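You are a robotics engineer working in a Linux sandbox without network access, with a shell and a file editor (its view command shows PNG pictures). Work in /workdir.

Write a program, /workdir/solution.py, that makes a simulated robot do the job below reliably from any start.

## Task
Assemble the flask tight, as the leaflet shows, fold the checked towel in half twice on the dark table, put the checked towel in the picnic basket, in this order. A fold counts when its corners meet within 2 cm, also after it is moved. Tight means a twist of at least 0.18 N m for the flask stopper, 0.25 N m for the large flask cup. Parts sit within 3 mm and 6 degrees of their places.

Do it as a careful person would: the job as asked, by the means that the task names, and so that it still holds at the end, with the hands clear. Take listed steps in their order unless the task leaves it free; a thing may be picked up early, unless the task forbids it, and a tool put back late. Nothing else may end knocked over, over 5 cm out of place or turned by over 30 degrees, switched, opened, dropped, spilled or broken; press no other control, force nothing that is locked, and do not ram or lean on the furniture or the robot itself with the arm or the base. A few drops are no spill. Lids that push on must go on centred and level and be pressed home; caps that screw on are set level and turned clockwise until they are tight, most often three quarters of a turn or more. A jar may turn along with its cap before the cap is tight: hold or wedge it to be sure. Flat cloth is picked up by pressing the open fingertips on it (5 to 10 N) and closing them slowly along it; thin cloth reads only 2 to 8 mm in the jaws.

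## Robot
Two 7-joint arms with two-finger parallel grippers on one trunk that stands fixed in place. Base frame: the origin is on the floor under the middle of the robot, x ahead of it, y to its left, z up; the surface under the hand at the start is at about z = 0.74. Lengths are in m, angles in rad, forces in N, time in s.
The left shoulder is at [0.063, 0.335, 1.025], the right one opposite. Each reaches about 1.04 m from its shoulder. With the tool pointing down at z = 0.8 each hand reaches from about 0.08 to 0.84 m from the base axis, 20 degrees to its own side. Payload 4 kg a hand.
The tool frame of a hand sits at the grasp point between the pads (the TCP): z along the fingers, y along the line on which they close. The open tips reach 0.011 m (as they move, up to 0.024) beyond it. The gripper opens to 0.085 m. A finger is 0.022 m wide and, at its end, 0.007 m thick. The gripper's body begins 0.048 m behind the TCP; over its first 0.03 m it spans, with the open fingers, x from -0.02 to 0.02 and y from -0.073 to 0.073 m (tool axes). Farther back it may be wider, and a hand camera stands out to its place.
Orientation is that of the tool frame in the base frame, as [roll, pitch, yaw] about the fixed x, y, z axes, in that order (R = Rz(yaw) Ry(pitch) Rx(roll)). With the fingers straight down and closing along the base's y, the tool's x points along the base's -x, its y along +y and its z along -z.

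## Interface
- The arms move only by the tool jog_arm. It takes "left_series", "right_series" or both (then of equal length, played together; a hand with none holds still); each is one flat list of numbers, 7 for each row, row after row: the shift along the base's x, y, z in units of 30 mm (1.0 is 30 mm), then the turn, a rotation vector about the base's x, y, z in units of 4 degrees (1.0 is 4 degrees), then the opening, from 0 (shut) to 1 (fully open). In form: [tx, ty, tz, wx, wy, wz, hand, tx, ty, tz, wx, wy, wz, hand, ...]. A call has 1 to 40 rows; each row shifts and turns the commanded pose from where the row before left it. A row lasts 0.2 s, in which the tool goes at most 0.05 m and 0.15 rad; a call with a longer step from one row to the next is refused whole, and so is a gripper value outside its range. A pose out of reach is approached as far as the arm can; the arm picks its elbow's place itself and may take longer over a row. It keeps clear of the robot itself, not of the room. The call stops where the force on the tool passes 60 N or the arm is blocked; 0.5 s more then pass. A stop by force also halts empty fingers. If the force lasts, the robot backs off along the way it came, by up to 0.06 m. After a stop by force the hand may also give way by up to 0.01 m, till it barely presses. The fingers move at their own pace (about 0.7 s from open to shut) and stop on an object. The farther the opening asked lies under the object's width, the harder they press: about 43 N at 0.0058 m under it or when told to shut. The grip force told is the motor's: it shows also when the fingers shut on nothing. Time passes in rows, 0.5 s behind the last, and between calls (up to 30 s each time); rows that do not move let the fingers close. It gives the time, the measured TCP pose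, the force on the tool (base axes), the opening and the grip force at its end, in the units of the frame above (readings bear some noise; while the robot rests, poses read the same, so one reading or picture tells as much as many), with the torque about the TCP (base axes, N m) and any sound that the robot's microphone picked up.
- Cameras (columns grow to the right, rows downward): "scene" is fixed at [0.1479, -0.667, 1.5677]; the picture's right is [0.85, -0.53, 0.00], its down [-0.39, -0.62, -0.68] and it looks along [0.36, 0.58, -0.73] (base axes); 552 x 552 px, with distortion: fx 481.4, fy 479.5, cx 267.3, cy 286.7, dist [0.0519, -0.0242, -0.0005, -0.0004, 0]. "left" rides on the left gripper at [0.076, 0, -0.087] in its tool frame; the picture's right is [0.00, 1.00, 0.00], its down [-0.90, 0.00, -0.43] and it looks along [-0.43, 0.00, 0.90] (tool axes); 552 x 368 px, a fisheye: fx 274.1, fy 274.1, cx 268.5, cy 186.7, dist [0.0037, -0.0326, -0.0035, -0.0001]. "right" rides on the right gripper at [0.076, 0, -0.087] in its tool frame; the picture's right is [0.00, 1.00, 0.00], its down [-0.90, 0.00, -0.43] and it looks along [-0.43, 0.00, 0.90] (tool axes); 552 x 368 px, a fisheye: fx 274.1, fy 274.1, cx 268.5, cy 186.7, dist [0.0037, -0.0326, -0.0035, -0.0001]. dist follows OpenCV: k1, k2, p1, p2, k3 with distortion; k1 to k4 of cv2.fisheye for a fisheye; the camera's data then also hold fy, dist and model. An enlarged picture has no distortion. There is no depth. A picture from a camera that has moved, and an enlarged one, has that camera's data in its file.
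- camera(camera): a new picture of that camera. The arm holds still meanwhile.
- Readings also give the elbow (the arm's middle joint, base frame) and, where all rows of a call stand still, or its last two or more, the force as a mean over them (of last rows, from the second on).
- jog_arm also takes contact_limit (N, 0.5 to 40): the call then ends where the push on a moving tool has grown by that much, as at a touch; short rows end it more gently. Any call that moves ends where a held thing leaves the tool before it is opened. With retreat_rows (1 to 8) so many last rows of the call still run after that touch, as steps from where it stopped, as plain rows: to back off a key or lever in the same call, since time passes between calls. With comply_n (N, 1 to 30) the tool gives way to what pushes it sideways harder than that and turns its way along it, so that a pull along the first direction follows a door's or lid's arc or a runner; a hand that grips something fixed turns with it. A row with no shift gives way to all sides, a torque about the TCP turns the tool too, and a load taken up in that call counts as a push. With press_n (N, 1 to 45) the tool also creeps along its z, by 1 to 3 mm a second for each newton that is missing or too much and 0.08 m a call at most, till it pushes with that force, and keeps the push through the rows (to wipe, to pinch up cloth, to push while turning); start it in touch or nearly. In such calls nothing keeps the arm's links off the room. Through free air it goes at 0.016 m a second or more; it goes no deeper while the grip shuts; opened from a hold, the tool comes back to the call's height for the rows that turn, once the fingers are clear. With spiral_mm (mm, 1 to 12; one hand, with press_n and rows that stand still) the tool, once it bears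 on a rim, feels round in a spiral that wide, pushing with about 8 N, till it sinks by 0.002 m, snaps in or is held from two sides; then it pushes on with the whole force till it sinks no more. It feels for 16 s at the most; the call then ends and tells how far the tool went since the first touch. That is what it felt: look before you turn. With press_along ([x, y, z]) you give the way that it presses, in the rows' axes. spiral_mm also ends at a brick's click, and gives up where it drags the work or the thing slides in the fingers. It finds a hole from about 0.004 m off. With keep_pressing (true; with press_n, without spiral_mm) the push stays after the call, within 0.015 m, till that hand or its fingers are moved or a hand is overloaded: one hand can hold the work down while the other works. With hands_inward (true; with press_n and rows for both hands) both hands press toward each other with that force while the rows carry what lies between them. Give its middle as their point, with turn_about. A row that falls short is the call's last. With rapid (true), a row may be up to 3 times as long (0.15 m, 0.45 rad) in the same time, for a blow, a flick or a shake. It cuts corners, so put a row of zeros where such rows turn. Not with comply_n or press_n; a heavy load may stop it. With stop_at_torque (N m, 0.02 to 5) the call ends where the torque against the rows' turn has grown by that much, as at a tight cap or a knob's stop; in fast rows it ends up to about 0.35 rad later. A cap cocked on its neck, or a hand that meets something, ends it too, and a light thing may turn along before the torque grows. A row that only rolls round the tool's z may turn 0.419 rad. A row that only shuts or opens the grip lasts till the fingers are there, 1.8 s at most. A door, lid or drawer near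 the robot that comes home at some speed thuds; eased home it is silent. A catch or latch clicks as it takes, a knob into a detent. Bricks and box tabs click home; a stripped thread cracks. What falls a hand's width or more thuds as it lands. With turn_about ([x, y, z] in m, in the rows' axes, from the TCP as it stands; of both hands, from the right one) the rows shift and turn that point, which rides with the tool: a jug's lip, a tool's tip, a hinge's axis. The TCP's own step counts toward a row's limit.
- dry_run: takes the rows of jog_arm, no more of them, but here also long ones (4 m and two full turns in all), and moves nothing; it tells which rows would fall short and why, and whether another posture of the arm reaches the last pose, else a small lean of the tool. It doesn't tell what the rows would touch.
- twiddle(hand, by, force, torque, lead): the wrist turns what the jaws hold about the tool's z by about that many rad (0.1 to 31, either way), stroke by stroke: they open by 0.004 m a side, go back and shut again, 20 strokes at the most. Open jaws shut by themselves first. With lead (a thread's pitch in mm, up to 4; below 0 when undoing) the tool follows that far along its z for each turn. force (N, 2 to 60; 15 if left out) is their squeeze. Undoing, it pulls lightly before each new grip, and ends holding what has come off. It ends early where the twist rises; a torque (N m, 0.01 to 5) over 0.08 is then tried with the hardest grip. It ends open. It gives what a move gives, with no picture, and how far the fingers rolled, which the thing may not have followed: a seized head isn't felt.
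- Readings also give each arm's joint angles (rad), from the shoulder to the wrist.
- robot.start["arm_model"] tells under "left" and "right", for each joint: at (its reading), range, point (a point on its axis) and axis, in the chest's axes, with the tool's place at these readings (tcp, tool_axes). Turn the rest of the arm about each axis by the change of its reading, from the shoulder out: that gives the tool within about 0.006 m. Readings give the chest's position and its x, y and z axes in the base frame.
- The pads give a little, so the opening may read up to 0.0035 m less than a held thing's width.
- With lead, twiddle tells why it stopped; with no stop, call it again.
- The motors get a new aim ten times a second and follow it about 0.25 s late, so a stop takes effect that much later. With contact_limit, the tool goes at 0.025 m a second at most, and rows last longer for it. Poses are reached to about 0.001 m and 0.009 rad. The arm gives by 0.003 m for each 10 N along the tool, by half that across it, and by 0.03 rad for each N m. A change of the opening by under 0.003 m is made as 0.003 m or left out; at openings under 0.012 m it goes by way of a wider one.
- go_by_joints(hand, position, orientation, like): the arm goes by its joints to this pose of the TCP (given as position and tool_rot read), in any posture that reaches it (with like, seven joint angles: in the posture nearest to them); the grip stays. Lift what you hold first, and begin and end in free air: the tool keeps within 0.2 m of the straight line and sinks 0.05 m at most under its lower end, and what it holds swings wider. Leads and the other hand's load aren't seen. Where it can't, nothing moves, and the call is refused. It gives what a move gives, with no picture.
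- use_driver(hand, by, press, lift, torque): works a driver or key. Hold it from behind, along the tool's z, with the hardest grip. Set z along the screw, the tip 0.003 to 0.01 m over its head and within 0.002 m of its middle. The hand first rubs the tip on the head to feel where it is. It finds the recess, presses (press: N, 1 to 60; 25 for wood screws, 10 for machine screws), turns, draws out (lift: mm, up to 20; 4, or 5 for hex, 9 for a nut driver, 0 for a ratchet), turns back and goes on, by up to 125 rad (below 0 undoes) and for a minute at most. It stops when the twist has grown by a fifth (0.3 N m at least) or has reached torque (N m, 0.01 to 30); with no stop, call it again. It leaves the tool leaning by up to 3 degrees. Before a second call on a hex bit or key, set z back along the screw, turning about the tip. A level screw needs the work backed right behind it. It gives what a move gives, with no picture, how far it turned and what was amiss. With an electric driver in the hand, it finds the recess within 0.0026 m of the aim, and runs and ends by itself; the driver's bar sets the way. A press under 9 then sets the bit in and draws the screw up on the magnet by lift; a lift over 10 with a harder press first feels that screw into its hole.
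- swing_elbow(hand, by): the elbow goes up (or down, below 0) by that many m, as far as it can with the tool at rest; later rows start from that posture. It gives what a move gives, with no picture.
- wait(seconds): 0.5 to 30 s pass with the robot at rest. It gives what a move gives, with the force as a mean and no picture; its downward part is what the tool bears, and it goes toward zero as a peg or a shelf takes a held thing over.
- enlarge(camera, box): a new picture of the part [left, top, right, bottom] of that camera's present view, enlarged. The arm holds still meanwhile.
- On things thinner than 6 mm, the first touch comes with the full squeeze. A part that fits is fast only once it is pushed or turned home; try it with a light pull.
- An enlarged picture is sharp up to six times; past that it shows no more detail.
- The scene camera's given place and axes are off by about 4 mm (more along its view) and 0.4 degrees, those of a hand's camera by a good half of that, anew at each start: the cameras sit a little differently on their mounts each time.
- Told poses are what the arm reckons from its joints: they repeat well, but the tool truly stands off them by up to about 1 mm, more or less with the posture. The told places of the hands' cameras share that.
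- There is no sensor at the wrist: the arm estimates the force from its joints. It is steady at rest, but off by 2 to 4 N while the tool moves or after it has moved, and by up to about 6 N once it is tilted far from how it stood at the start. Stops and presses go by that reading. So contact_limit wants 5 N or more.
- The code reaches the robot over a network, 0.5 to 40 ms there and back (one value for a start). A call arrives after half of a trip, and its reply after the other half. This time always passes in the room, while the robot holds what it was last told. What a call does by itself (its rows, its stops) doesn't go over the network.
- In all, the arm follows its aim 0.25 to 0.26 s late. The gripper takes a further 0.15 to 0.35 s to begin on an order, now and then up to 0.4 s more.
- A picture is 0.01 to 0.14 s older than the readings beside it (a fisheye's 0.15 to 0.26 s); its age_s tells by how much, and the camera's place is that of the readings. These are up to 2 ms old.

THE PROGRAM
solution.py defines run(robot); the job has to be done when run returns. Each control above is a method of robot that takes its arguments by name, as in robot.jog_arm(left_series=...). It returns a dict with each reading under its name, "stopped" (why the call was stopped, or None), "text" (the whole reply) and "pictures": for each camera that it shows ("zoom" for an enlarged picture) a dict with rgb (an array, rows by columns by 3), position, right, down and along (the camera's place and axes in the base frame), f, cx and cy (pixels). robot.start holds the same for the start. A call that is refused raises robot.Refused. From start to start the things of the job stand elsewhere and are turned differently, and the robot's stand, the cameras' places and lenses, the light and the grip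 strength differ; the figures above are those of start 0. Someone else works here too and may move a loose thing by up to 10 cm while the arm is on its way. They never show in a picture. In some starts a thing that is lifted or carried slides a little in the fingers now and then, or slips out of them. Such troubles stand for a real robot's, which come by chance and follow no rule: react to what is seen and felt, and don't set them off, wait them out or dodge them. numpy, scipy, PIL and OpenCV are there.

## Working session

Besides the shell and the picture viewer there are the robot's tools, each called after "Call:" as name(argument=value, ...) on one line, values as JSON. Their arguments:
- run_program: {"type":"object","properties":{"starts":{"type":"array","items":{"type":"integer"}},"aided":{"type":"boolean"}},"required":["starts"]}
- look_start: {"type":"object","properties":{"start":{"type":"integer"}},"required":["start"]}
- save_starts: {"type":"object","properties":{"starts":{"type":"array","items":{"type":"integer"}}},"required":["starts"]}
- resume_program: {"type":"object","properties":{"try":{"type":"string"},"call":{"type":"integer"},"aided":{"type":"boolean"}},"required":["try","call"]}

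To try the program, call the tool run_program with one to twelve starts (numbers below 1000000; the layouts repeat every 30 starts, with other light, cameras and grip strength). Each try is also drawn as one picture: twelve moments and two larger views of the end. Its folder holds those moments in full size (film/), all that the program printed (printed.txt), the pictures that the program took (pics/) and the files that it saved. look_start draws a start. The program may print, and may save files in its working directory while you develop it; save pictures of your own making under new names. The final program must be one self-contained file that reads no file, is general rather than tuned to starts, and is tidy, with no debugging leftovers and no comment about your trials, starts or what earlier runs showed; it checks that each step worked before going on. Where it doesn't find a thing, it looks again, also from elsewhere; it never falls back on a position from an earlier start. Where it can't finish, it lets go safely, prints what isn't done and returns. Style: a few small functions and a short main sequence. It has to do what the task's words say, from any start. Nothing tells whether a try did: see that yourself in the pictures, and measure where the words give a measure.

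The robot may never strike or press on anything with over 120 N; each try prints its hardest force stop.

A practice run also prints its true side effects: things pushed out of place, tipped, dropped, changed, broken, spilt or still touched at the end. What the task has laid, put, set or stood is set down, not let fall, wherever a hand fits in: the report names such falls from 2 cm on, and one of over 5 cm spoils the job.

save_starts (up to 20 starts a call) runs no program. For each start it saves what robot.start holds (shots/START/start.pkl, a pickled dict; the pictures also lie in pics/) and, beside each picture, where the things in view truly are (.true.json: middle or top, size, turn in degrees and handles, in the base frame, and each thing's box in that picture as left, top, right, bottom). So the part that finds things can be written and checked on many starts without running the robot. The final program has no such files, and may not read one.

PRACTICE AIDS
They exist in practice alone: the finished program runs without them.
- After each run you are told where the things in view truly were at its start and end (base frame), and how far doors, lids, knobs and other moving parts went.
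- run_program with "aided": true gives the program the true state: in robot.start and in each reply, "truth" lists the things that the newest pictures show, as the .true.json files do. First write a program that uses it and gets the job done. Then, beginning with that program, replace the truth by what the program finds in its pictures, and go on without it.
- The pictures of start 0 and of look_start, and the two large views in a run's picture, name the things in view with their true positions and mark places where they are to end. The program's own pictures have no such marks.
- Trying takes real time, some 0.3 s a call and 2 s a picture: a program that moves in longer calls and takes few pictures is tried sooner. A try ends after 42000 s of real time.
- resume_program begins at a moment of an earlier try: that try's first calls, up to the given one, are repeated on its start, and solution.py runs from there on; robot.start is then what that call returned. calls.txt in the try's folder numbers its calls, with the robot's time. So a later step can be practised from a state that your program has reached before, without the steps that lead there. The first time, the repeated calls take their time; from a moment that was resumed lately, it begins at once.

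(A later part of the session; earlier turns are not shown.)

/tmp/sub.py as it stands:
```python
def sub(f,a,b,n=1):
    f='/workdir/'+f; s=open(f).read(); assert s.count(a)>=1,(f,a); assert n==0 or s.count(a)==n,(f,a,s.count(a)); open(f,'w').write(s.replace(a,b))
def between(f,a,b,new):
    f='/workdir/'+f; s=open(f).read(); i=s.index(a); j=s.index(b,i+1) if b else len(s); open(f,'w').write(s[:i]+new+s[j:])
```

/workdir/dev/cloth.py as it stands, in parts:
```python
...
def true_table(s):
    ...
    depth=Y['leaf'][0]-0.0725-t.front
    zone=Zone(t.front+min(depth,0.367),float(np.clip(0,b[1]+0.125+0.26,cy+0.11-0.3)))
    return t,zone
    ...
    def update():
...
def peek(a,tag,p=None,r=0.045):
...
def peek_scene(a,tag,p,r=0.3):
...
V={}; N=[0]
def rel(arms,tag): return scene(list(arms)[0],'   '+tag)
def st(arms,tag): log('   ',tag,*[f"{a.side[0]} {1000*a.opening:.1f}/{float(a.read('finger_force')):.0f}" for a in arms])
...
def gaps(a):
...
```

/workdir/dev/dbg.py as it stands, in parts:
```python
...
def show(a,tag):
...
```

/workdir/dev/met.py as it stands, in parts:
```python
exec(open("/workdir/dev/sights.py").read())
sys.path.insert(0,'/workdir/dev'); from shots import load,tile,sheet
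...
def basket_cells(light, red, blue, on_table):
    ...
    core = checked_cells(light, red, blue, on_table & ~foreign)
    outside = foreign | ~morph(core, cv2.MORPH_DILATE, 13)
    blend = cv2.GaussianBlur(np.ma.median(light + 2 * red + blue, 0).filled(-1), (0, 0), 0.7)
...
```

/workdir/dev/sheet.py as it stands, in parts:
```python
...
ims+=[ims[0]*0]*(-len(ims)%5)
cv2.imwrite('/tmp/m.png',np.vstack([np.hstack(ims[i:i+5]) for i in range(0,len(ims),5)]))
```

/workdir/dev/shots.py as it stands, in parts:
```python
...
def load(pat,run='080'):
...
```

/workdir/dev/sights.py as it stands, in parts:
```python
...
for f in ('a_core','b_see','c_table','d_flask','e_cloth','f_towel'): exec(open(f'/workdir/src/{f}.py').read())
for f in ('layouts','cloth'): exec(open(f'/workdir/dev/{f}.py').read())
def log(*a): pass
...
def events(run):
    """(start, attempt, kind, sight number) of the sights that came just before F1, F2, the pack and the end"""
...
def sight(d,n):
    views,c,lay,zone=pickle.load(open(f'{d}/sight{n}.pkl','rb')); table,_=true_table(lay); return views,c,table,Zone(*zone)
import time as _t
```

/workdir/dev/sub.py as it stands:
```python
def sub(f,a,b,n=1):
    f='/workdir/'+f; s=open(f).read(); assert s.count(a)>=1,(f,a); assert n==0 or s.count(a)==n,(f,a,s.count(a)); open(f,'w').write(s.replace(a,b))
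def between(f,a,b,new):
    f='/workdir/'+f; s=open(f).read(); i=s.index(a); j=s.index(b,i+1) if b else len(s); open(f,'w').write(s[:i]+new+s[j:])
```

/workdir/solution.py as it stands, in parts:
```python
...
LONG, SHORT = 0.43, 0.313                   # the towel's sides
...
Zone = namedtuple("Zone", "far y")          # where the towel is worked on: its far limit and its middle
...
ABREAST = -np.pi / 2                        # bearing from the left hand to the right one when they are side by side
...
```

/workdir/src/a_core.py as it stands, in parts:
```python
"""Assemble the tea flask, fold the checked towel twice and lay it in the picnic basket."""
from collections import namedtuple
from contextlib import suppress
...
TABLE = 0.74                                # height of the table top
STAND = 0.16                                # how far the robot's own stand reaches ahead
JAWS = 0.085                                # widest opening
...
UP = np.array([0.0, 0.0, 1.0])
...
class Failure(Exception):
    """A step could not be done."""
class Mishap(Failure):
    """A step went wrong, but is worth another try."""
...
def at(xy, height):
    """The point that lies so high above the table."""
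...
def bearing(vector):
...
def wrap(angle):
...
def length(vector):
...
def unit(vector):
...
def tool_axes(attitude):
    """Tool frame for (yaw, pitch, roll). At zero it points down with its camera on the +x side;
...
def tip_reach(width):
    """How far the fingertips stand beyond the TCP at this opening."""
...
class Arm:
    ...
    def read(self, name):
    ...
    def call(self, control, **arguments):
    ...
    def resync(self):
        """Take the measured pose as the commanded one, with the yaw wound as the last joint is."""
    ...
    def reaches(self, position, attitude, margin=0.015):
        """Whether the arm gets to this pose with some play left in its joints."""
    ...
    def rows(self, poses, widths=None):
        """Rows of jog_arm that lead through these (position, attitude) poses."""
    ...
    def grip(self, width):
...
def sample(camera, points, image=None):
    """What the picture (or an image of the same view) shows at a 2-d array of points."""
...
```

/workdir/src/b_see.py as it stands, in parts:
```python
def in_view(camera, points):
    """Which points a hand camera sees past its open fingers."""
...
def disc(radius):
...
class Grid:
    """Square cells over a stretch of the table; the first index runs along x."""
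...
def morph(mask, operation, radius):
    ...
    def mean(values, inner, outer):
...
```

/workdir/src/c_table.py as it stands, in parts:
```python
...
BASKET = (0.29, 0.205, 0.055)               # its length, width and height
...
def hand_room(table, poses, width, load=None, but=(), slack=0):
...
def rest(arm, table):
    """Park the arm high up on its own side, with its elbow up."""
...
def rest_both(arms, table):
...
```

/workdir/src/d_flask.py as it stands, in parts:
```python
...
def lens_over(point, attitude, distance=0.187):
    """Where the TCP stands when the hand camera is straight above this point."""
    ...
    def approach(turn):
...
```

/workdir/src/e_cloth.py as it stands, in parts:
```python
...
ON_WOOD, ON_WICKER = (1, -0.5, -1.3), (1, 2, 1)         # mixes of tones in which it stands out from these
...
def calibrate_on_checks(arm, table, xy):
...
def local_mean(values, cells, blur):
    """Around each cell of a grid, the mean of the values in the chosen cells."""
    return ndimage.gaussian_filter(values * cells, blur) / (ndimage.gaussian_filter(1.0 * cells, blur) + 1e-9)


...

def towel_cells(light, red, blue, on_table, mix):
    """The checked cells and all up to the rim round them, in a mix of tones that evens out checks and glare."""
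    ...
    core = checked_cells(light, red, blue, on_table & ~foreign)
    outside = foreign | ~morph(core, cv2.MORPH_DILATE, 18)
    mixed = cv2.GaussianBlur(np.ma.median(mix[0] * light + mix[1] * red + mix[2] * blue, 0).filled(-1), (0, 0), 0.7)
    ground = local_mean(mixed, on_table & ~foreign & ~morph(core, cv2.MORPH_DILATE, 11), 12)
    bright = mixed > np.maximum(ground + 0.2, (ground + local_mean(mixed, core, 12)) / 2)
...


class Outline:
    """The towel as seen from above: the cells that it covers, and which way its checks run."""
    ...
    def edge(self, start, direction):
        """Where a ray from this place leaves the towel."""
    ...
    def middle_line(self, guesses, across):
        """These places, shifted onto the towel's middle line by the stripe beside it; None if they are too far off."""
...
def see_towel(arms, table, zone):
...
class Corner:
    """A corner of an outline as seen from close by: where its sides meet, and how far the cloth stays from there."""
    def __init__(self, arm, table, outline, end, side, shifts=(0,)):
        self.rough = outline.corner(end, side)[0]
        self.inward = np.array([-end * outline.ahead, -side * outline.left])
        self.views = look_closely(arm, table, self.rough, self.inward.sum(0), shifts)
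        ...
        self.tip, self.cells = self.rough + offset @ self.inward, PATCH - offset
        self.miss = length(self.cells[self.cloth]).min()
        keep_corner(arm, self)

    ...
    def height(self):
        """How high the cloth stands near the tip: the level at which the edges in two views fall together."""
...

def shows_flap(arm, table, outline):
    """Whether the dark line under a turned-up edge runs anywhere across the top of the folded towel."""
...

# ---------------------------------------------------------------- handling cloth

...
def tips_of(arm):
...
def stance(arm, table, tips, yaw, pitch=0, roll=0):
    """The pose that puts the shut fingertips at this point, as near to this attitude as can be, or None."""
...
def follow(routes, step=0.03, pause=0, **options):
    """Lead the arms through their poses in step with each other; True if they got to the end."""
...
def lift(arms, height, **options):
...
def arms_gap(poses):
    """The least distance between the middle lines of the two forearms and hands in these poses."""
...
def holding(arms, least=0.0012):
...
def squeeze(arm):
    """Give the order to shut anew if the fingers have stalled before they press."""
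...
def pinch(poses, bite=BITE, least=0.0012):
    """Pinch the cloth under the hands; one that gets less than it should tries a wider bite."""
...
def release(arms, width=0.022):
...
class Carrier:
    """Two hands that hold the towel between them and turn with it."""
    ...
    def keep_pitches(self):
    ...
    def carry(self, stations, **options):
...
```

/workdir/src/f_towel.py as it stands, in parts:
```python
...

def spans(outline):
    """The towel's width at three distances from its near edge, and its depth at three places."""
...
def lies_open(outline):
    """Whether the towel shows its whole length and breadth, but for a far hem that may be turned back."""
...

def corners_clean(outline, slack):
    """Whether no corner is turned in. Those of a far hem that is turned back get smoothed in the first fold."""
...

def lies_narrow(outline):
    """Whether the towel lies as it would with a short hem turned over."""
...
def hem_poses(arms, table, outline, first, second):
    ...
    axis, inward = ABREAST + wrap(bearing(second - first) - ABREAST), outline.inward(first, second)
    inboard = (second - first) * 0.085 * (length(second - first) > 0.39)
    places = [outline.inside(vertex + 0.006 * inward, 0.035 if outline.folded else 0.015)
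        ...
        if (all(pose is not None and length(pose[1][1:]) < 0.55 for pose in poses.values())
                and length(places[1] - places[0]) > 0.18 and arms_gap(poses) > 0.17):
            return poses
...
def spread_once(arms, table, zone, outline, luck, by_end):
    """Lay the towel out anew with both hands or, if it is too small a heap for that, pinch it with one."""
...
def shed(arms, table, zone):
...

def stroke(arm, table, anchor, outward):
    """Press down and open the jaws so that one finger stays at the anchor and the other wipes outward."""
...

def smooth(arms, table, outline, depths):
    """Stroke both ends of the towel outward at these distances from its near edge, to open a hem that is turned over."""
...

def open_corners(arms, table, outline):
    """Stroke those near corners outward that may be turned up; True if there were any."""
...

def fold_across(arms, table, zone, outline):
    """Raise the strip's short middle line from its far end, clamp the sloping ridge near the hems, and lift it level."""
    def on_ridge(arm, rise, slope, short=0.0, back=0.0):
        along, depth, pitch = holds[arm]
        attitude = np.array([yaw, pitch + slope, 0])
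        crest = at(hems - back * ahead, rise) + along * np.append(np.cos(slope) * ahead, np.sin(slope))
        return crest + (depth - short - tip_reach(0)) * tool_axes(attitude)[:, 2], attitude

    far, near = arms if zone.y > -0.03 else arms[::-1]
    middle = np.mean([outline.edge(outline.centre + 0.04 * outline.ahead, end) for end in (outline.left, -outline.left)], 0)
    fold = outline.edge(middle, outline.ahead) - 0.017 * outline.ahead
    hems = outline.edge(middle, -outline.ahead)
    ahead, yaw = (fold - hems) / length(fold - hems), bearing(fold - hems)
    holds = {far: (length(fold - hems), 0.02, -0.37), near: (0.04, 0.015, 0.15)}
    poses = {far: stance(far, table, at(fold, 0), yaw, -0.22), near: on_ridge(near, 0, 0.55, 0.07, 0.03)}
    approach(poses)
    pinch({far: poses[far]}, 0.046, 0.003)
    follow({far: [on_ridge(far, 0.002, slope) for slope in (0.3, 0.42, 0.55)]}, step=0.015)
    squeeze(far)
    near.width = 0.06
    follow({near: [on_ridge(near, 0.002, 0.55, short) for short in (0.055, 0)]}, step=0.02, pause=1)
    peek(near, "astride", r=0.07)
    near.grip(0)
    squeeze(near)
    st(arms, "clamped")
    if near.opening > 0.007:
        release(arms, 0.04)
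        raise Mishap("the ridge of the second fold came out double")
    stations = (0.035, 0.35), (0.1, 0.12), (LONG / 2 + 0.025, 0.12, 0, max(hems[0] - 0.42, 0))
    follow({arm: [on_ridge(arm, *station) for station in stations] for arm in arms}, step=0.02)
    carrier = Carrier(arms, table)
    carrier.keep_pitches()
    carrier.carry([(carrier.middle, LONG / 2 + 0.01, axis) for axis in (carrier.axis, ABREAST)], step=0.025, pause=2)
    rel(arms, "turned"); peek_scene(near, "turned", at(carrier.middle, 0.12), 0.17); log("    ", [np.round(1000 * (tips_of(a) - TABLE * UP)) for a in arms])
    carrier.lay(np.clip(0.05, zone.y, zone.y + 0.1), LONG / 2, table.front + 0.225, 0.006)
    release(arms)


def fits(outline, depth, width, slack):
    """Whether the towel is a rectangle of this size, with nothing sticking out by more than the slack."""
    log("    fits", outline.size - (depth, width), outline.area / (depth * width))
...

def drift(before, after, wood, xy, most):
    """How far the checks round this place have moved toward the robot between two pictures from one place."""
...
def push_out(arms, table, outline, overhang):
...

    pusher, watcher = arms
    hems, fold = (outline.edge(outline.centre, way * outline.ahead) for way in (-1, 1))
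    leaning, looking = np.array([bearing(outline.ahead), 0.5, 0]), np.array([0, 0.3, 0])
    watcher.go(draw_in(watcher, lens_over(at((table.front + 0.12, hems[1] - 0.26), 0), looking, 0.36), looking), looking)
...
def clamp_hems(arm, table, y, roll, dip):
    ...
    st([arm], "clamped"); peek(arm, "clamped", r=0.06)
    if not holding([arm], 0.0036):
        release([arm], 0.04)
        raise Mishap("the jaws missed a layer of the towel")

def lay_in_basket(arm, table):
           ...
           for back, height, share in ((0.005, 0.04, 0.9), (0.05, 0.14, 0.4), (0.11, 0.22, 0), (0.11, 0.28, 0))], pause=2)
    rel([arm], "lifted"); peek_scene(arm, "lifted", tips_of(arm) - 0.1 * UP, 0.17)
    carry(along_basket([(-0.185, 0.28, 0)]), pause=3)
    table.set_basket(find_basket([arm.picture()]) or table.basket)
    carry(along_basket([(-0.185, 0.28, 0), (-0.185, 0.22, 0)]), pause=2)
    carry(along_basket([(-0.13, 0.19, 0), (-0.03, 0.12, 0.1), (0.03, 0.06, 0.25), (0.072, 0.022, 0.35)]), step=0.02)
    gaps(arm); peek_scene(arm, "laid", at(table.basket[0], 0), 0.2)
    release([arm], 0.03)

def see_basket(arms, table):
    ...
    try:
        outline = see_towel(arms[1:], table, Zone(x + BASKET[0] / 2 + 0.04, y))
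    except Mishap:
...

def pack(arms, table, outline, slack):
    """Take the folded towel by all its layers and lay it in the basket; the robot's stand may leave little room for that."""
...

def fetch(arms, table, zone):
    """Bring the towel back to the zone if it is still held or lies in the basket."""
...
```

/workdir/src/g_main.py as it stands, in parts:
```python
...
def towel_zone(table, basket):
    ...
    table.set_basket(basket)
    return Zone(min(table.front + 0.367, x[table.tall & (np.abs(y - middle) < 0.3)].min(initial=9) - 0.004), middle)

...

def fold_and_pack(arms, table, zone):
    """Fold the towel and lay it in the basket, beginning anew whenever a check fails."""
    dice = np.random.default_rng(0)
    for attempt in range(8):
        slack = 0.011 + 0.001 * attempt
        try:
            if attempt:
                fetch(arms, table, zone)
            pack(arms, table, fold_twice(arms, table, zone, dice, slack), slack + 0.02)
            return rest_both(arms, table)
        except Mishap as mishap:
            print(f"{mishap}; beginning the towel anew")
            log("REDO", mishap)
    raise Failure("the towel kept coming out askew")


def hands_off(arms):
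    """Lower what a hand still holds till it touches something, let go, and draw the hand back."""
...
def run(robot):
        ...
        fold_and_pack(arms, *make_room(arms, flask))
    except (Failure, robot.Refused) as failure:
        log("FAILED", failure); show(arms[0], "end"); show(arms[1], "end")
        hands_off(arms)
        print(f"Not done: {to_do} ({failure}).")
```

```bash
cd /workdir && cat > /tmp/e2.py <<'E'
import sys; sys.path.insert(0,'/workdir/dev')
from sub import sub,between
A,B,C,D,E_,F,G=('src/'+n+'.py' for n in('a_core','b_see','c_table','d_flask','e_cloth','f_towel','g_main'))
between(E_,'def shows_flap','# ---------------------------------------------------------------- handling cloth','''def shows_flap(arm, table, centre, sides):
    """Whether the dark line under a raised edge runs anywhere across the top of the folded towel."""
    middle, attitude = at(centre, 0.008), np.array([0, 0.25, 0])
    travel(arm, table, draw_in(arm, lens_over(middle, attitude, 0.35), attitude), attitude, pause=3)
    points = middle + Grid((-0.084, -0.056), (0.084, 0.056), 0.0007).xy @ np.column_stack([sides, (0, 0)])
    view = arm.close_up(middle, 0.15)
    red = np.log(cv2.GaussianBlur(sample(view, points)[..., 0], (0, 0), 1) + 1)
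    lines = cv2.morphologyEx(red, cv2.MORPH_BLACKHAT, disc(5))
    keep_top(arm, view, centre, sides, lines)
    return np.percentile(lines, 99.5) > 0.08


def corner_gap(arm, table, outline, end, side, floor):
    """How far apart the folded towel's corners may lie at most, by their stack and the sides that run to it."""
    stack = Corner(arm, table, outline, end, side, (0, 0.1))
    tips = np.array([Corner(arm, table, outline, *which).tip for which in ((-end, side), (end, -side))])
    depth, width = ((tips - stack.tip) * stack.inward).sum(1)
    level = max(np.hypot(1.6 * (depth - 0.211), abs(width - SHORT / 2) + 0.004), 2.2 * stack.miss)
    gap = max(level, np.hypot(0.8 * level, stack.height() - floor))
    log("   GAP %.1f level %.1f L %.1f W %.1f miss %.1f height %.1f" % tuple(1000 * np.array([gap, level, depth, width, stack.miss, stack.height() - floor])))
    return np.inf if shows_flap(arm, table, tips.mean(0), stack.inward) else gap


''')
sub(E_,'''        self.rough = outline.corner(end, side)[0]
''','''        self.rough, rough_miss = outline.corner(end, side)
''')
sub(E_,'''        self.miss = length(self.cells[self.cloth]).min()
''','''        self.miss = max(length(self.cells[self.cloth]).min(), rough_miss - 0.01)
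''')
between(F,'def corners_clean','def lies_narrow','''def long_middle(outline):
    """The left and the right end of the open towel's long middle line, or None if its checks don't bear that out."""
    hem = np.array([outline.edge(outline.centre + out * outline.left, -outline.ahead) for out in (0.17, 0, -0.17)])
    line = outline.middle_line(hem + (SHORT / 2 - 0.002) * outline.ahead, outline.ahead)
    return line is not None and [outline.edge(end, unit(end - other)) for end, other in (line[::2], line[::-2])]


def corners_clean(arms, table, outline, end, slack):
    """Whether the near (-1) or the far (1) corners lie open. A far hem that is turned back gets smoothed in the fold."""
    return (end > 0 and spans(outline)[1][1] < SHORT - 0.018
            or all(Corner(arm, table, outline, end, -arm.winding).miss < slack for arm in arms))


''')
sub(F,'or None if its checks don','or False if its checks don')
sub(F,'(length(second - first) > 0.39)','(length(second - first) > 0.42)')
sub(F,'arms_gap(poses) > 0.17','arms_gap(poses) > 0.185')
between(F,'def stroke(','def smooth(','''def stroke(arm, table, anchor, outward, widths=np.linspace(0.013, JAWS, 13)):
    """Press down and work the jaws so that one finger stays at the anchor and the other wipes outward."""
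    attitude = [wrap(bearing(outward) + arm.winding * np.pi / 2), 0, 0]
    widths = [widths[0]] * 5 + [*widths] + [widths[-1]] * 2
    poses = [finger_pose(at(anchor, 0.01), attitude, width, -arm.winding) for width in widths]
    if not all(arm.reaches(*pose, 0.003) for pose in poses) or hand_room(table, poses, max(widths)) < 0:
        return log("    no stroke")
    if length(arm.aim - poses[0][0]) > 0.15:
        approach({arm: poses[0]})
    arm.width = widths[0]
    follow({arm: [(poses[0][0] + height * UP, poses[0][1]) for height in (0.04, 0.015, 0)]}, pause=2)
    arm.call("jog_arm", **{f"{arm.side}_series": arm.rows(poses, widths)}, press_n=6, press_along=[0, 0, -1])
    arm.width = widths[-1]
    arm.resync()
    st([arm], "stroked")
    lift([arm], 0.04)


''')
between(F,'def open_corners','def fold_across','''def dress_corners(arms, table, outline):
    """Stroke the near corners outward if they are turned in, and crimp them so that they don't curl up."""
    for arm in arms:
        if not arm.lens_error.any():
            calibrate_on_checks(arm, table, outline.centre - 0.13 * arm.winding * outline.left)
        corner = Corner(arm, table, outline, -1, -arm.winding)
        outward = -unit(corner.inward.sum(0))
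        if corner.miss > 0.006:
            stroke(arm, table, corner.tip - 0.06 * outward, outward)
        crimp(arm, table, outline, corner)


def spread_out(arms, table, zone, dice):
    """Lay the towel out again and again till it lies flat; returns the ends of its long middle line then."""
    dressed, smoothed, smoothings = False, False, 0
    for done in range(25):
        check_time(arms)
        outline, slack = see_towel(arms, table, zone), min(0.0003 * done, 0.004)
        try:
            line, narrow = lies_open(outline) and long_middle(outline), lies_narrow(outline)
            if line and dressed and corners_clean(arms, table, outline, -1, 0.0065 + slack):
                return line
            if line and not dressed and corners_clean(arms, table, outline, 1, 0.0095 + slack):
                dressed = True
                dress_corners(arms, table, outline)
            elif narrow and not smoothed:
                dressed, smoothed, smoothings = False, True, smoothings + 1
                smooth(arms, table, outline, (0.19, 0.11, 0.025) if smoothings % 2 else np.arange(0.02, 0.2, 0.04))
            else:
                dressed, smoothed, by_end = False, False, dice.choice((1, -1)) if narrow and smoothings % 4 == 0 else 0
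                spread_once(arms, table, zone, outline, lambda: 0.03 * min(done, 12) * dice.normal(), by_end)
        except Mishap as mishap:
            print(f"{mishap}; trying again")
            log("MISHAP", mishap)
        shed(arms, table, zone)
    raise Mishap("the towel would not lie flat")


def fold_lengthwise(arms, table, zone, line):
    """Pinch both ends of the long middle line, so that the halves hang together, and lay them down."""
    inward = unit(line[1] - line[0])
    poses = {arm: stance(arm, table, at(end + 0.014 * way, 0), bearing(way))
             for arm, end, way in zip(arms, line, (inward, -inward))}
    flat(arms, line)
    approach(poses)
    pinch(poses, 0.041)
    carrier = Carrier(arms, table)
    carrier.carry([(carrier.middle, SHORT / 2 + 0.01, carrier.axis)])
    carrier.lay(zone.y, SHORT / 2, np.clip(0.56, table.front + 0.2, zone.far - 0.06), 0.012, 0.4)
    release(arms)


def short_middle(outline):
    """The near and the far end of the strip's short middle line."""
    guess = np.mean([outline.edge(outline.centre + 0.04 * outline.ahead, way) for way in (outline.left, -outline.left)], 0)
    line = outline.middle_line(guess[None], outline.left)
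    if line is None:
        raise Mishap("the strip's checks are out of step with its ends")
    return [outline.edge(line[0], way) for way in (-outline.ahead, outline.ahead)]


def ridge_roles(arms, zone):
    """The hands that take the far and the near end of the second fold."""
    return arms if zone.y > -0.03 else arms[::-1]


''')
between(F,'def fold_across','def drift','''def fold_across(arms, table, zone, outline):
    """Raise the strip's short middle line from its far end, clamp the sloping ridge near the hems, and lift it level."""
    def on_ridge(arm, rise, slope, short=0.0, back=0.0):
        along, depth, pitch = holds[arm]
        attitude = np.array([bearing(ahead), pitch + slope, 0])
        crest = at(hems - back * ahead, rise) + along * np.append(np.cos(slope) * ahead, np.sin(slope))
        return crest + (depth - short - tip_reach(0)) * tool_axes(attitude)[:, 2], attitude

    (far, near), (hems, fold), ahead = ridge_roles(arms, zone), short_middle(outline), outline.ahead
    holds = {far: (length(fold - hems) - 0.017, 0.02, -0.37), near: (0.04, 0.018, 0.15)}
    start = fold - 0.017 * ahead - 0.001 * far.winding * outline.left
    poses = {far: stance(far, table, at(start, 0), bearing(ahead), -0.22), near: on_ridge(near, 0, 0.55, 0.07, 0.03)}
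    strip(arms, outline, hems)
    approach(poses)
    pinch({far: poses[far]}, 0.046, 0.003)
    follow({far: [on_ridge(far, 0.002, slope) for slope in (0.3, 0.42, 0.55)]}, step=0.015)
    squeeze(far)
    near.width = 0.06
    if V["kind"]:
        follow({far: [on_ridge(far, 0.03, 0.5)], near: [on_ridge(near, 0.01, 0.55, 0.07, 0.03)]}, step=0.015, pause=1)
    follow({far: [on_ridge(far, 0.002, 0.75)], near: [on_ridge(near, 0.002, 0.75, 0.07, 0.02)]}, step=0.015)
    follow({near: [on_ridge(near, 0.002, 0.75, short) for short in (0.055, 0)]}, step=0.02, pause=1)
    peek(near, "astride %d" % V["k"], r=0.07)
    near.grip(0)
    squeeze(near)
    st(arms, "clamped"); rel(arms, "d:clamped")
    if near.opening > 0.007:
        release(arms, 0.04)
        raise Mishap("the ridge of the second fold came out double")
    stations = (0.015, 0.55), (0.035, 0.35), (0.1, 0.12), (LONG / 2 + 0.025, 0.12, 0, max(hems[0] - 0.42, 0))
    follow({arm: [on_ridge(arm, *station) for station in stations] for arm in arms}, step=0.02)
    carrier, square = Carrier(arms, table), ABREAST + 0.2 * far.winding
    carrier.keep_pitches()
    carrier.carry([(carrier.middle, LONG / 2 + 0.01, axis) for axis in (carrier.axis, square)], step=0.025, pause=2)
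    rel(arms, "turned")
    carrier.lay(np.clip(0.05, zone.y, zone.y + 0.1), LONG / 2, table.front + 0.225, 0.006, 0.45, square)
    rel(arms, "F2 laid")
    release(arms)


def fits(outline, size, slack):
    """Whether the towel is a rectangle of this depth and width, with nothing sticking out by more than the slack."""
    excess = outline.size - size
    log("    fits", excess, outline.area / np.prod(size), "skew", bearing(outline.ahead))
    return np.all((excess > -0.012) & (excess < slack)) and outline.area > 0.94 * np.prod(size)


def folded_well(arm, table, outline, end, side, floor):
    """Whether the corners meet in the given corner of the outline; as time goes by, less margin is asked for."""
    limit = 0.0172 + 0.004 * arm.clock / PATIENCE
    return fits(outline, (LONG / 2, SHORT / 2), 0.018) and corner_gap(arm, table, outline, end, side, floor) < limit


def fold_twice(arms, table, zone, dice):
    """Spread the towel out and fold it in half both ways; returns its outline then."""
    fold_lengthwise(arms, table, zone, spread_out(arms, table, zone, dice))
    outline = see_towel(arms, table, zone); gaps(arms[0])
    if not fits(outline, (SHORT / 2, LONG), (0.011, 0.022)):
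        raise Mishap("the first fold came out askew")
    fold_across(arms, table, zone, outline)
    outline = see_towel(arms, table, zone); gaps(arms[0])
    rest(arms[0], table)
    if not folded_well(arms[1], table, outline, -1, ridge_roles(arms, zone)[0].winding, 0.001):
        raise Mishap("the corners of the second fold don't meet")
    return outline


''')
sub(F,'''    pusher, watcher = arms
    hems''','''    pusher, watcher = arms
    rest(watcher, table)
    hems''')
sub(F,'''    if not holding([arm], 0.0036):
        release([arm], 0.04)
        raise Mishap("the jaws missed a layer of the towel")''','''    if not 0.0036 < arm.opening < 0.007:
        release([arm], 0.04)
        raise Mishap("the jaws did not get the towel's four layers")''')
sub(F,'(-0.03, 0.12, 0.1), (0.03, 0.06, 0.25), (0.072, 0.022, 0.35)]','(-0.03, 0.12, -0.05), (0.03, 0.06, -0.1), (0.072, 0.022, -0.15)]')
sub(F,'''    rel([arm], "lifted"); peek_scene(arm, "lifted", tips_of(arm) - 0.1 * UP, 0.17)
''','''    rel([arm], "lifted")
''')
sub(F,'''    gaps(arm); peek_scene(arm, "laid", at(table.basket[0], 0), 0.2)
''','''    rel([arm], "in basket")
''')
sub(F,'Zone(x + BASKET[0] / 2 + 0.04, y)','Zone(x - 0.16, x + 0.185, y, ON_WICKER)')
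between(F,'def pack(','def fetch','''def pack(arms, table, zone, outline):
    """Take the folded towel by all its layers and lay it in the basket; the robot's stand may leave little room for that."""
    left, right = arms
    overhang, roll, dip = (0.03, 0.7, 0.036) if table.front > STAND + 0.09 else (0.026, 0.55, 0.02)
    hems = push_out(arms, table, outline, overhang)
    rest(left, table)
    clamp_hems(right, table, hems[1], roll, dip)
    lay_in_basket(right, table)
    outline, inside = see_basket(arms, table)
    log("    inside", inside); gaps(left)
    if inside < 0.98 or not folded_well(right, table, outline, 1, -ridge_roles(arms, zone)[0].winding, 0.006):
        raise Mishap("the towel does not lie well folded in the basket")


''')
sub(F,'''def spans(outline):''','''PATIENCE = 6000                             # seconds after which the towel is given up


def check_time(arms):
    if arms[0].clock > PATIENCE:
        raise Failure("the towel kept coming out askew")


def spans(outline):''')
sub(G,'return Zone(min(table.front + 0.367, x[table.tall & (np.abs(y - middle) < 0.3)].min(initial=9) - 0.004), middle)',
'''leaflet = x[table.tall & (np.abs(y - middle) < 0.3)].min(initial=9)
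    return Zone(table.front, min(table.front + 0.355, leaflet - 0.004), middle)''')
between(G,'def fold_and_pack','def hands_off','''def fold_and_pack(arms, table, zone):
    """Fold the towel and lay it in the basket, beginning anew whenever a check fails."""
    dice = np.random.default_rng(0)
    for attempt in itertools.count():
        check_time(arms)
        new_attempt(arms, attempt)
        try:
            if attempt:
                fetch(arms, table, zone)
            pack(arms, table, zone, fold_twice(arms, table, zone, dice))
            return rest_both(arms, table)
        except Mishap as mishap:
            print(f"{mishap}; beginning the towel anew")
            log("REDO", mishap)


''')
sub(G,'''    except (Failure, robot.Refused) as failure:
        log("FAILED", failure); show(arms[0], "end"); show(arms[1], "end")
        hands_off(arms)
''','''    except Failure as failure:
        log("FAILED", failure); show(arms[0], "end"); show(arms[1], "end")
        with suppress(Mishap):
            hands_off(arms)
''')
sub(A,'from collections import namedtuple','import itertools\nfrom collections import namedtuple')
sub('dev/cloth.py','zone=Zone(t.front+min(depth,0.367),','zone=Zone(t.front,t.front+min(depth,0.355),')
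E
python3 /tmp/e2.py
cat > /tmp/t3.py <<'E'
exec(open("/workdir/dev/sights.py").read())
sys.path.insert(0,'/workdir/dev'); from shots import load,sheet
S={s[0]:s for s in load('*')}; LOG=[]
def log(*a): LOG.append(' '.join(str(x) for x in a))
def keep_corner(*a): pass
def keep_top(arm,view,c,s,lines): LOG.append('flap %.3f'%np.percentile(lines,99.5))
def travel(*a,**k): pass
def draw_in(*a): return a[1]
class Fake:
    def __init__(s,w): s.winding=w
    def close_up(s,*a): return S[name+'_m'][1]
arms=Fake(-1),Fake(1)
def look_closely(arm,table,xy,toward,shifts):
    n=min((k for k in S if k.startswith(name) and not k.endswith('_m')),key=lambda k:length(S[k][3]-xy))
    return [S[n][1]]+([S[name+'_m'][1]] if len(shifts)>1 else [])
for d,k,kind,n in events('080'):
    name=d.split('start')[1]+'.%d_%s'%(k,kind); LOG.clear()
    views,c,lay,z=pickle.load(open(f'{d}/sight{n}.pkl','rb')); table,zone0=true_table(lay)
    zone=Zone(table.front,*z) if kind!='basket' else Zone(z[0]-0.345,z[0],z[1],ON_WICKER); o=Outline(views,table,zone)
    if kind=='flat':
        line=long_middle(o); print(name,np.round(1000*spans(o)[1]),LOG[-1],bool(line),'miss',np.array([1000*Corner(a,table,o,e,-a.winding).miss for e in(-1,1) for a in arms]))
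    elif kind=='strip':
        ok=fits(o,(SHORT/2,LONG),(0.011,0.022))
        try: h,f=short_middle(o); e=1000*(c[:,:2].mean(0)-h)@o.left
        except Mishap: e=None
        print(name,ok,LOG[-1],'true off',e)
    elif name+'_k' in S:
        c=S[name+'_k'][2]; w=-1 if zone0.y>-0.03 else 1; ok=fits(o,(LONG/2,SHORT/2),0.018)
        g=corner_gap(arms[1],table,o,*((-1,w,0.001) if kind=='packet' else (1,-w,0.006)))
        print(name,ok,1000*o.size,*LOG[1:],'true xy %.0f G %.0f z'%(1000*length((c[:,None]-c)[...,:2]).max(),1000*length(c[:,None]-c).max()),np.round(1000*(c[:,2]-TABLE)))
E
python3 /tmp/t3.py 2>&1 | sort -t_ -k2,2.4 -s
```

```text
100.0_basket True [223.2 162.3]    GAP 16.9 level 9.8 L 216.2 W 157.7 miss 3.0 height 15.0 flap 0.036 true xy 12 G 18 z [ 6.  8. 22.  6.]
103.1_basket True [219.7 164.9]    GAP 18.0 level 10.4 L 214.0 W 161.8 miss 4.5 height 16.0 flap 0.038 true xy 12 G 20 z [23.  6.  8.  6.]
103.2_basket True [214.7 163.2]    GAP 25.4 level 23.5 L 225.0 W 159.7 miss 6.6 height 17.0 flap 0.040 true xy 22 G 22 z [24. 21. 28.  9.]
109.0_basket True [231.2 160.3]    GAP 17.7 level 17.7 L 221.5 W 154.8 miss 6.4 height 9.0 flap 0.035 true xy 19 G 19 z [6. 6. 6. 7.]
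111.0_basket True [232.4 171.1]    GAP 33.5 level 33.5 L 218.5 W 164.3 miss 15.2 height 5.0 flap 0.034 true xy 31 G 31 z [ 6. 26.  7. 17.]
111.1_basket False [236.  173.8]    GAP 22.5 level 20.9 L 222.1 W 163.6 miss 9.1 height 15.0 flap 0.037 true xy 28 G 29 z [15.  6.  6. 21.]
114.0_basket True [221.8 162.3]    GAP 14.0 level 10.8 L 214.8 W 151.6 miss 3.3 height 11.0 flap 0.202 true xy 90 G 90 z [10. 15. 13.  9.]
94.1_basket False [258.8 160. ]    GAP 59.0 level 59.0 L 247.7 W 154.4 miss 6.8 height 1.0 flap 0.036 true xy 21 G 21 z [10.  6.  6.  7.]
100.0_flat [260. 267. 265.]     stripe [2.1 1.6 0.2] True miss [1.1 0.6 1.8 2.6]
103.0_flat [309. 291. 261.]     stripe [-3.3 19.7  1.5] False miss [1.7 1.1 3.4 3.7]
103.1_flat [302. 312. 293.]     stripe [-3.2  2.1  2.3] True miss [2.2 3.3 1.6 1.4]
103.2_flat [266. 274. 295.]     stripe [-0.6 -0.5  3.5] True miss [ 3.7 11.   3.8  2. ]
109.0_flat [307. 300. 287.]     stripe [ 0.5 -2.2  1.7] True miss [2.9 1.6 6.8 4.9]
111.0_flat [302. 311. 312.]     stripe [-0.   0.3  1.8] True miss [3.1 0.6 6.8 3. ]
111.1_flat [308. 312. 314.]     stripe [1.9 3.2 5.8] True miss [2.8 0.6 8.  1.4]
114.0_flat [287. 282. 280.]     stripe [1.1 2.  1.2] True miss [ 3.2  4.5 10.7  6.1]
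117.0_flat [290. 308. 302.]     stripe [ 4.2  6.6 -2.8] True miss [3.7 0.9 0.6 3.4]
117.1_flat [282. 275. 260.]     stripe [-2.8 -1.1 -0.2] True miss [ 0.9  4.2  5.7 10.6]
94.0_flat [303. 309. 285.]     stripe [-7.9  0.6  1.4] True miss [0.6 0.9 0.6 2.9]
94.1_flat [266. 280. 289.]     stripe [-0.4  0.8  0.5] True miss [1.4 2.3 3.2 9.1]
94.2_flat [304. 311. 312.]     stripe [ 2.6 -0.3 -0.4] True miss [ 4.9  2.3  1.1 13.5]
98.0_flat [308. 289. 277.]     stripe [0.3 1.1 0.5] True miss [0.9 0.9 1.6 4.1]
100.0_packet True [223.  160.4]    GAP 13.5 level 11.3 L 217.4 W 157.2 miss 1.6 height 10.0 flap 0.035 true xy 7 G 15 z [ 1.  3. 15.  1.]
103.1_packet True [218.4 164.3]    GAP 26.7 level 14.7 L 217.2 W 163.3 miss 6.1 height 24.0 flap 0.039 true xy 12 G 19 z [17.  1.  3.  1.]
103.2_packet True [225.4 163.6]    GAP 28.3 level 23.7 L 222.8 W 165.9 miss 10.8 height 21.0 flap 0.040 true xy 20 G 23 z [16. 13. 23.  5.]
109.0_packet True [220.9 162.1]    GAP 16.8 level 16.8 L 216.3 W 162.3 miss 7.6 height 7.0 flap 0.037 true xy 17 G 17 z [1. 1. 1. 4.]
111.0_packet True [223.5 168. ]    GAP 30.7 level 30.7 L 221.8 W 173.3 miss 14.0 height 8.0 flap 0.037 true xy 27 G 28 z [1. 8. 5. 7.]
111.1_packet True [225.1 164. ]    GAP 30.1 level 30.1 L 222.2 W 167.8 miss 13.7 height 13.0 flap 0.037 true xy 24 G 25 z [ 6.  2.  1. 14.]
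114.0_packet True [223.8 164.5]    GAP 21.4 level 12.2 L 216.8 W 159.6 miss 5.6 height 19.0 flap 0.039 true xy 7 G 21 z [ 4. 18. 23.  2.]
94.1_packet True [222.7 161.1]    GAP 15.5 level 15.5 L 219.4 W 160.1 miss 3.0 height 3.0 flap 0.039 true xy 10 G 10 z [5. 1. 1. 2.]
94.2_packet False [235.  166.6]    GAP 34.3 level 34.3 L 230.1 W 168.2 miss 7.3 height 0.0 flap 0.116 true xy 30 G 36 z [ 1. 20.  7.  3.]
100.0_strip True     stripe [-0.9] true off -1.3238561529334831
103.0_strip False     stripe [-5.2] true off 1.0905241128800403
103.1_strip True     stripe [-0.6] true off 1.3297614040203858
103.2_strip True     stripe [-1.4] true off 1.3460175849530307
109.0_strip True     stripe [0.9] true off -5.38314568286684
111.0_strip True     stripe [0.6] true off -1.589381475761651
111.1_strip True     stripe [-1.5] true off -2.13460170070056
114.0_strip True     stripe [1.] true off -7.078407832065341
117.0_strip True     stripe [1.1] true off 1.3827856895645982
117.1_strip False     stripe [6.7] true off -8.617451140699831
94.0_strip False     stripe [-3.5] true off 4.031785372103657
94.1_strip True     stripe [-1.1] true off 3.3753893527155254
94.2_strip True     stripe [-1.3] true off 6.837266395632766
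```

```bash
cd /workdir && cat > /tmp/t4.py <<'E'
exec(open("/workdir/dev/sights.py").read())
LOG=[]
def log(*a): LOG.append(' '.join(str(x) for x in a))
for d,k,kind,n in events('080'):
    if kind!='strip': continue
    name=d.split('start')[1]+'.%d_%s'%(k,kind); LOG.clear()
    views,c,lay,z=pickle.load(open(f'{d}/sight{n}.pkl','rb')); table,zone0=true_table(lay)
    o=Outline(views,table,Zone(table.front,*z))
    if not fits(o,(SHORT/2,LONG),(0.011,0.022)): continue
    h,f=short_middle(o); q=1000*(c[:,:2]-h)@np.array([o.left,o.ahead]).T; q=q[np.argsort(q[:,0])]
    o.middle_line(np.array([h+t*o.ahead for t in (0.03,0.06,0.09,0.12,0.14)]),o.left)
    hem=q[2:].mean(0)-q[:2].mean(0)
    print(name,'skew %.1f'%np.degrees(bearing(o.ahead)),'hem vs box %.1f'%np.degrees(np.arctan2(hem[1],hem[0])),LOG[-1],np.round(q).astype(int).tolist(),'ends',[round(1000*(o.edge(h+t*o.ahead,s*o.left)-h)@o.left) for s in(-1,1) for t in (0.025,0.12)])
E
python3 /tmp/t4.py
```

```text
100.0_strip skew 0.0 hem vs box -0.2     stripe [ 1.6  1.1  0.5 -0.  -0.2] [[-220, 11], [-216, 4], [214, 8], [217, 4]] ends [-216, -216, 220, 218]
103.1_strip skew 0.0 hem vs box 0.4     stripe [ 0.6  0.4  0.2 -0.  -0.1] [[-218, 4], [-210, 4], [217, 7], [218, 7]] ends [-218, -218, 218, 220]
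103.2_strip skew -0.3 hem vs box -0.6     stripe [ 0.4  0.3  0.1 -0.1 -0. ] [[-220, 9], [-208, 11], [216, 3], [217, 8]] ends [-218, -219, 216, 223]
109.0_strip skew -0.5 hem vs box -0.8     stripe [-0.8 -0.5 -0.2  0.   0.2] [[-221, 7], [-220, 13], [206, 3], [214, 5]] ends [-218, -217, 214, 215]
111.0_strip skew -0.3 hem vs box -0.1     stripe [ 0.9  0.6  0.2  0.  -0. ] [[-219, 6], [-217, 3], [214, 2], [215, 3]] ends [-220, -219, 220, 219]
111.1_strip skew -0.6 hem vs box -0.1     stripe [ 0.8  0.6  0.2 -0.1 -0.1] [[-222, 10], [-215, 4], [212, 7], [215, 6]] ends [-219, -217, 221, 220]
114.0_strip skew -0.3 hem vs box 0.1     stripe [-0.4 -0.1  0.1  0.   0. ] [[-224, 7], [-219, 2], [206, 8], [209, 1]] ends [-221, -218, 227, 216]
117.0_strip skew 0.6 hem vs box 0.6     stripe [ 0.  -0.1 -0.1  0.1  0.2] [[-217, -4], [-215, 2], [214, 2], [222, 4]] ends [-216, -217, 216, 215]
94.1_strip skew -0.3 hem vs box -0.2     stripe [ 1.5  1.1  0.5 -0.  -0.2] [[-215, 10], [-212, 5], [219, 6], [222, 6]] ends [-213, -213, 219, 215]
94.2_strip skew 0.3 hem vs box -0.9     stripe [ 0.9  0.5  0.1 -0.1 -0.1] [[-211, 5], [-200, 20], [217, 6], [220, 6]] ends [-216, -216, 220, 218]
```

```bash
cd /workdir && cat > /tmp/t5.py <<'E'
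exec(open("/workdir/dev/sights.py").read())
src=open('/workdir/src/e_cloth.py').read(); fn=src[src.index('def towel_cells'):src.index('class Outline')]
E=[(d,k,n) for d,k,kind,n in events('080') if kind=='basket']; T=[]
for tag,f in (('18',fn),('13',fn.replace('DILATE, 18','DILATE, 13')),('13all',fn.replace('DILATE, 18','DILATE, 13').replace('mixed, on_table & ~foreign & ~morph','mixed, ~morph'))):
    exec(f); out=[]
    for d,k,n in E:
        views,c,lay,z=pickle.load(open(f'{d}/sight{n}.pkl','rb')); table,_=true_table(lay); o=Outline(views,table,Zone(z[0]-0.345,z[0],z[1],ON_WICKER)); out.append(np.round(1000*o.size).astype(int).tolist())
        if tag=='18':
            g=o.grid; im=sample(views[1],g.level(0.005))[...,::-1].astype(np.uint8); im[o.mask&~morph(o.mask,cv2.MORPH_ERODE,1)]=(0,255,0); i,j=((o.centre-g.low)/g.pitch).astype(int); T.append(cv2.resize(im[max(i-90,0):,j-70:][:180,:140][::-1,::-1],None,fx=2,fy=2))
    print(tag,out)
cv2.imwrite('/tmp/m.png',np.vstack([np.hstack(T[:4]),np.hstack(T[4:8])]))
E
python3 /tmp/t5.py
```

```text
18 [[223, 162], [220, 165], [215, 163], [231, 160], [232, 171], [236, 174], [222, 162], [259, 160]]
13 [[222, 162], [220, 165], [215, 163], [231, 161], [225, 168], [236, 174], [223, 162], [249, 160]]
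13all [[223, 162], [220, 167], [215, 163], [235, 172], [225, 168], [235, 174], [223, 163], [237, 158]]
```

View /tmp/m.png

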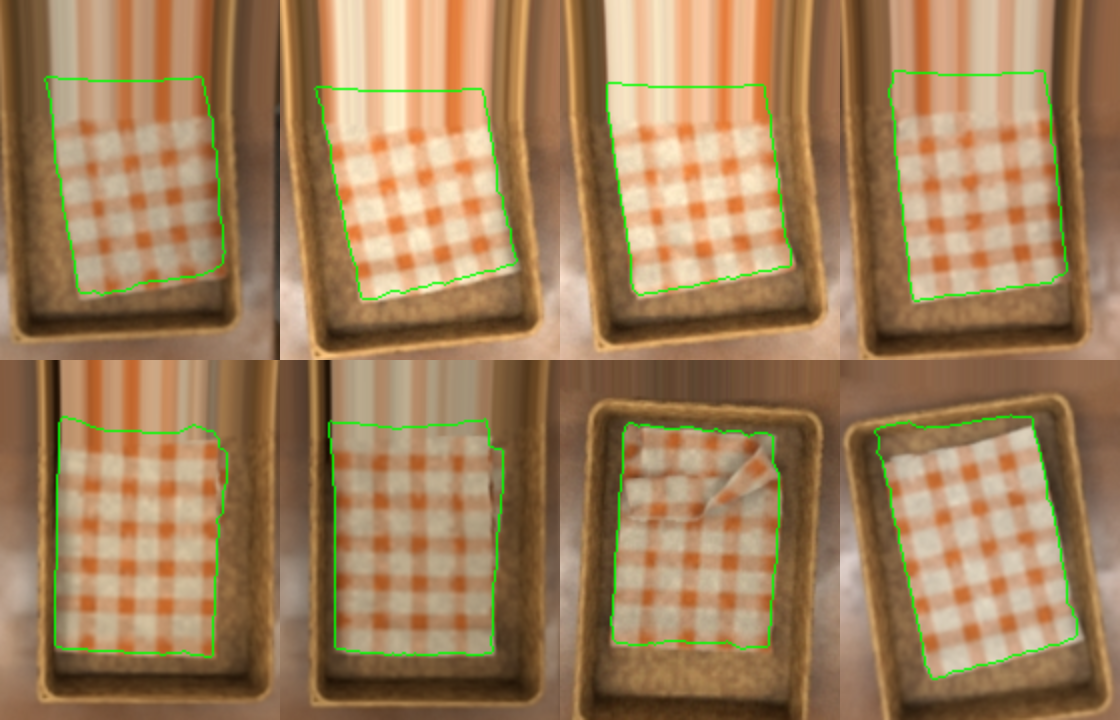

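```bash
cd /workdir && cat > /tmp/t5.py <<'E'
exec(open("/workdir/dev/sights.py").read())
src=open('/workdir/src/e_cloth.py').read(); fn=src[src.index('def towel_cells'):src.index('class Outline')]
E=[(d,k,n) for d,k,kind,n in events('080') if kind=='basket']; T=[]; G={}
exec(fn.replace('    return ndimage','    G.update(locals())\n    return ndimage'))
for d,k,n in (E[7],E[6],E[3]):
    views,c,lay,z=pickle.load(open(f'{d}/sight{n}.pkl','rb')); table,_=true_table(lay); o=Outline(views,table,Zone(z[0]-0.345,z[0],z[1],ON_WICKER))
    g=o.grid; i,j=((o.centre-g.low)/g.pitch).astype(int); cut=lambda im:cv2.resize(np.ascontiguousarray(im[max(i-90,0):,j-70:][:180,:140][::-1,::-1]),None,fx=1.5,fy=1.5,interpolation=0)
    row=[]
    for v in views:
        im=sample(v,g.level(0.005))[...,::-1].astype(np.uint8); im[~in_view(v,g.level(0.005))]=0; row.append(cut(im))
    row.append(cut(G['image'])); row.append(cut(np.uint8(255*np.dstack([G['foreign'],G['core'],G['bright']]))))
    T.append(np.hstack(row))
cv2.imwrite('/tmp/m.png',np.vstack(T))
E
python3 /tmp/t5.py
```

```text
(no output)
```

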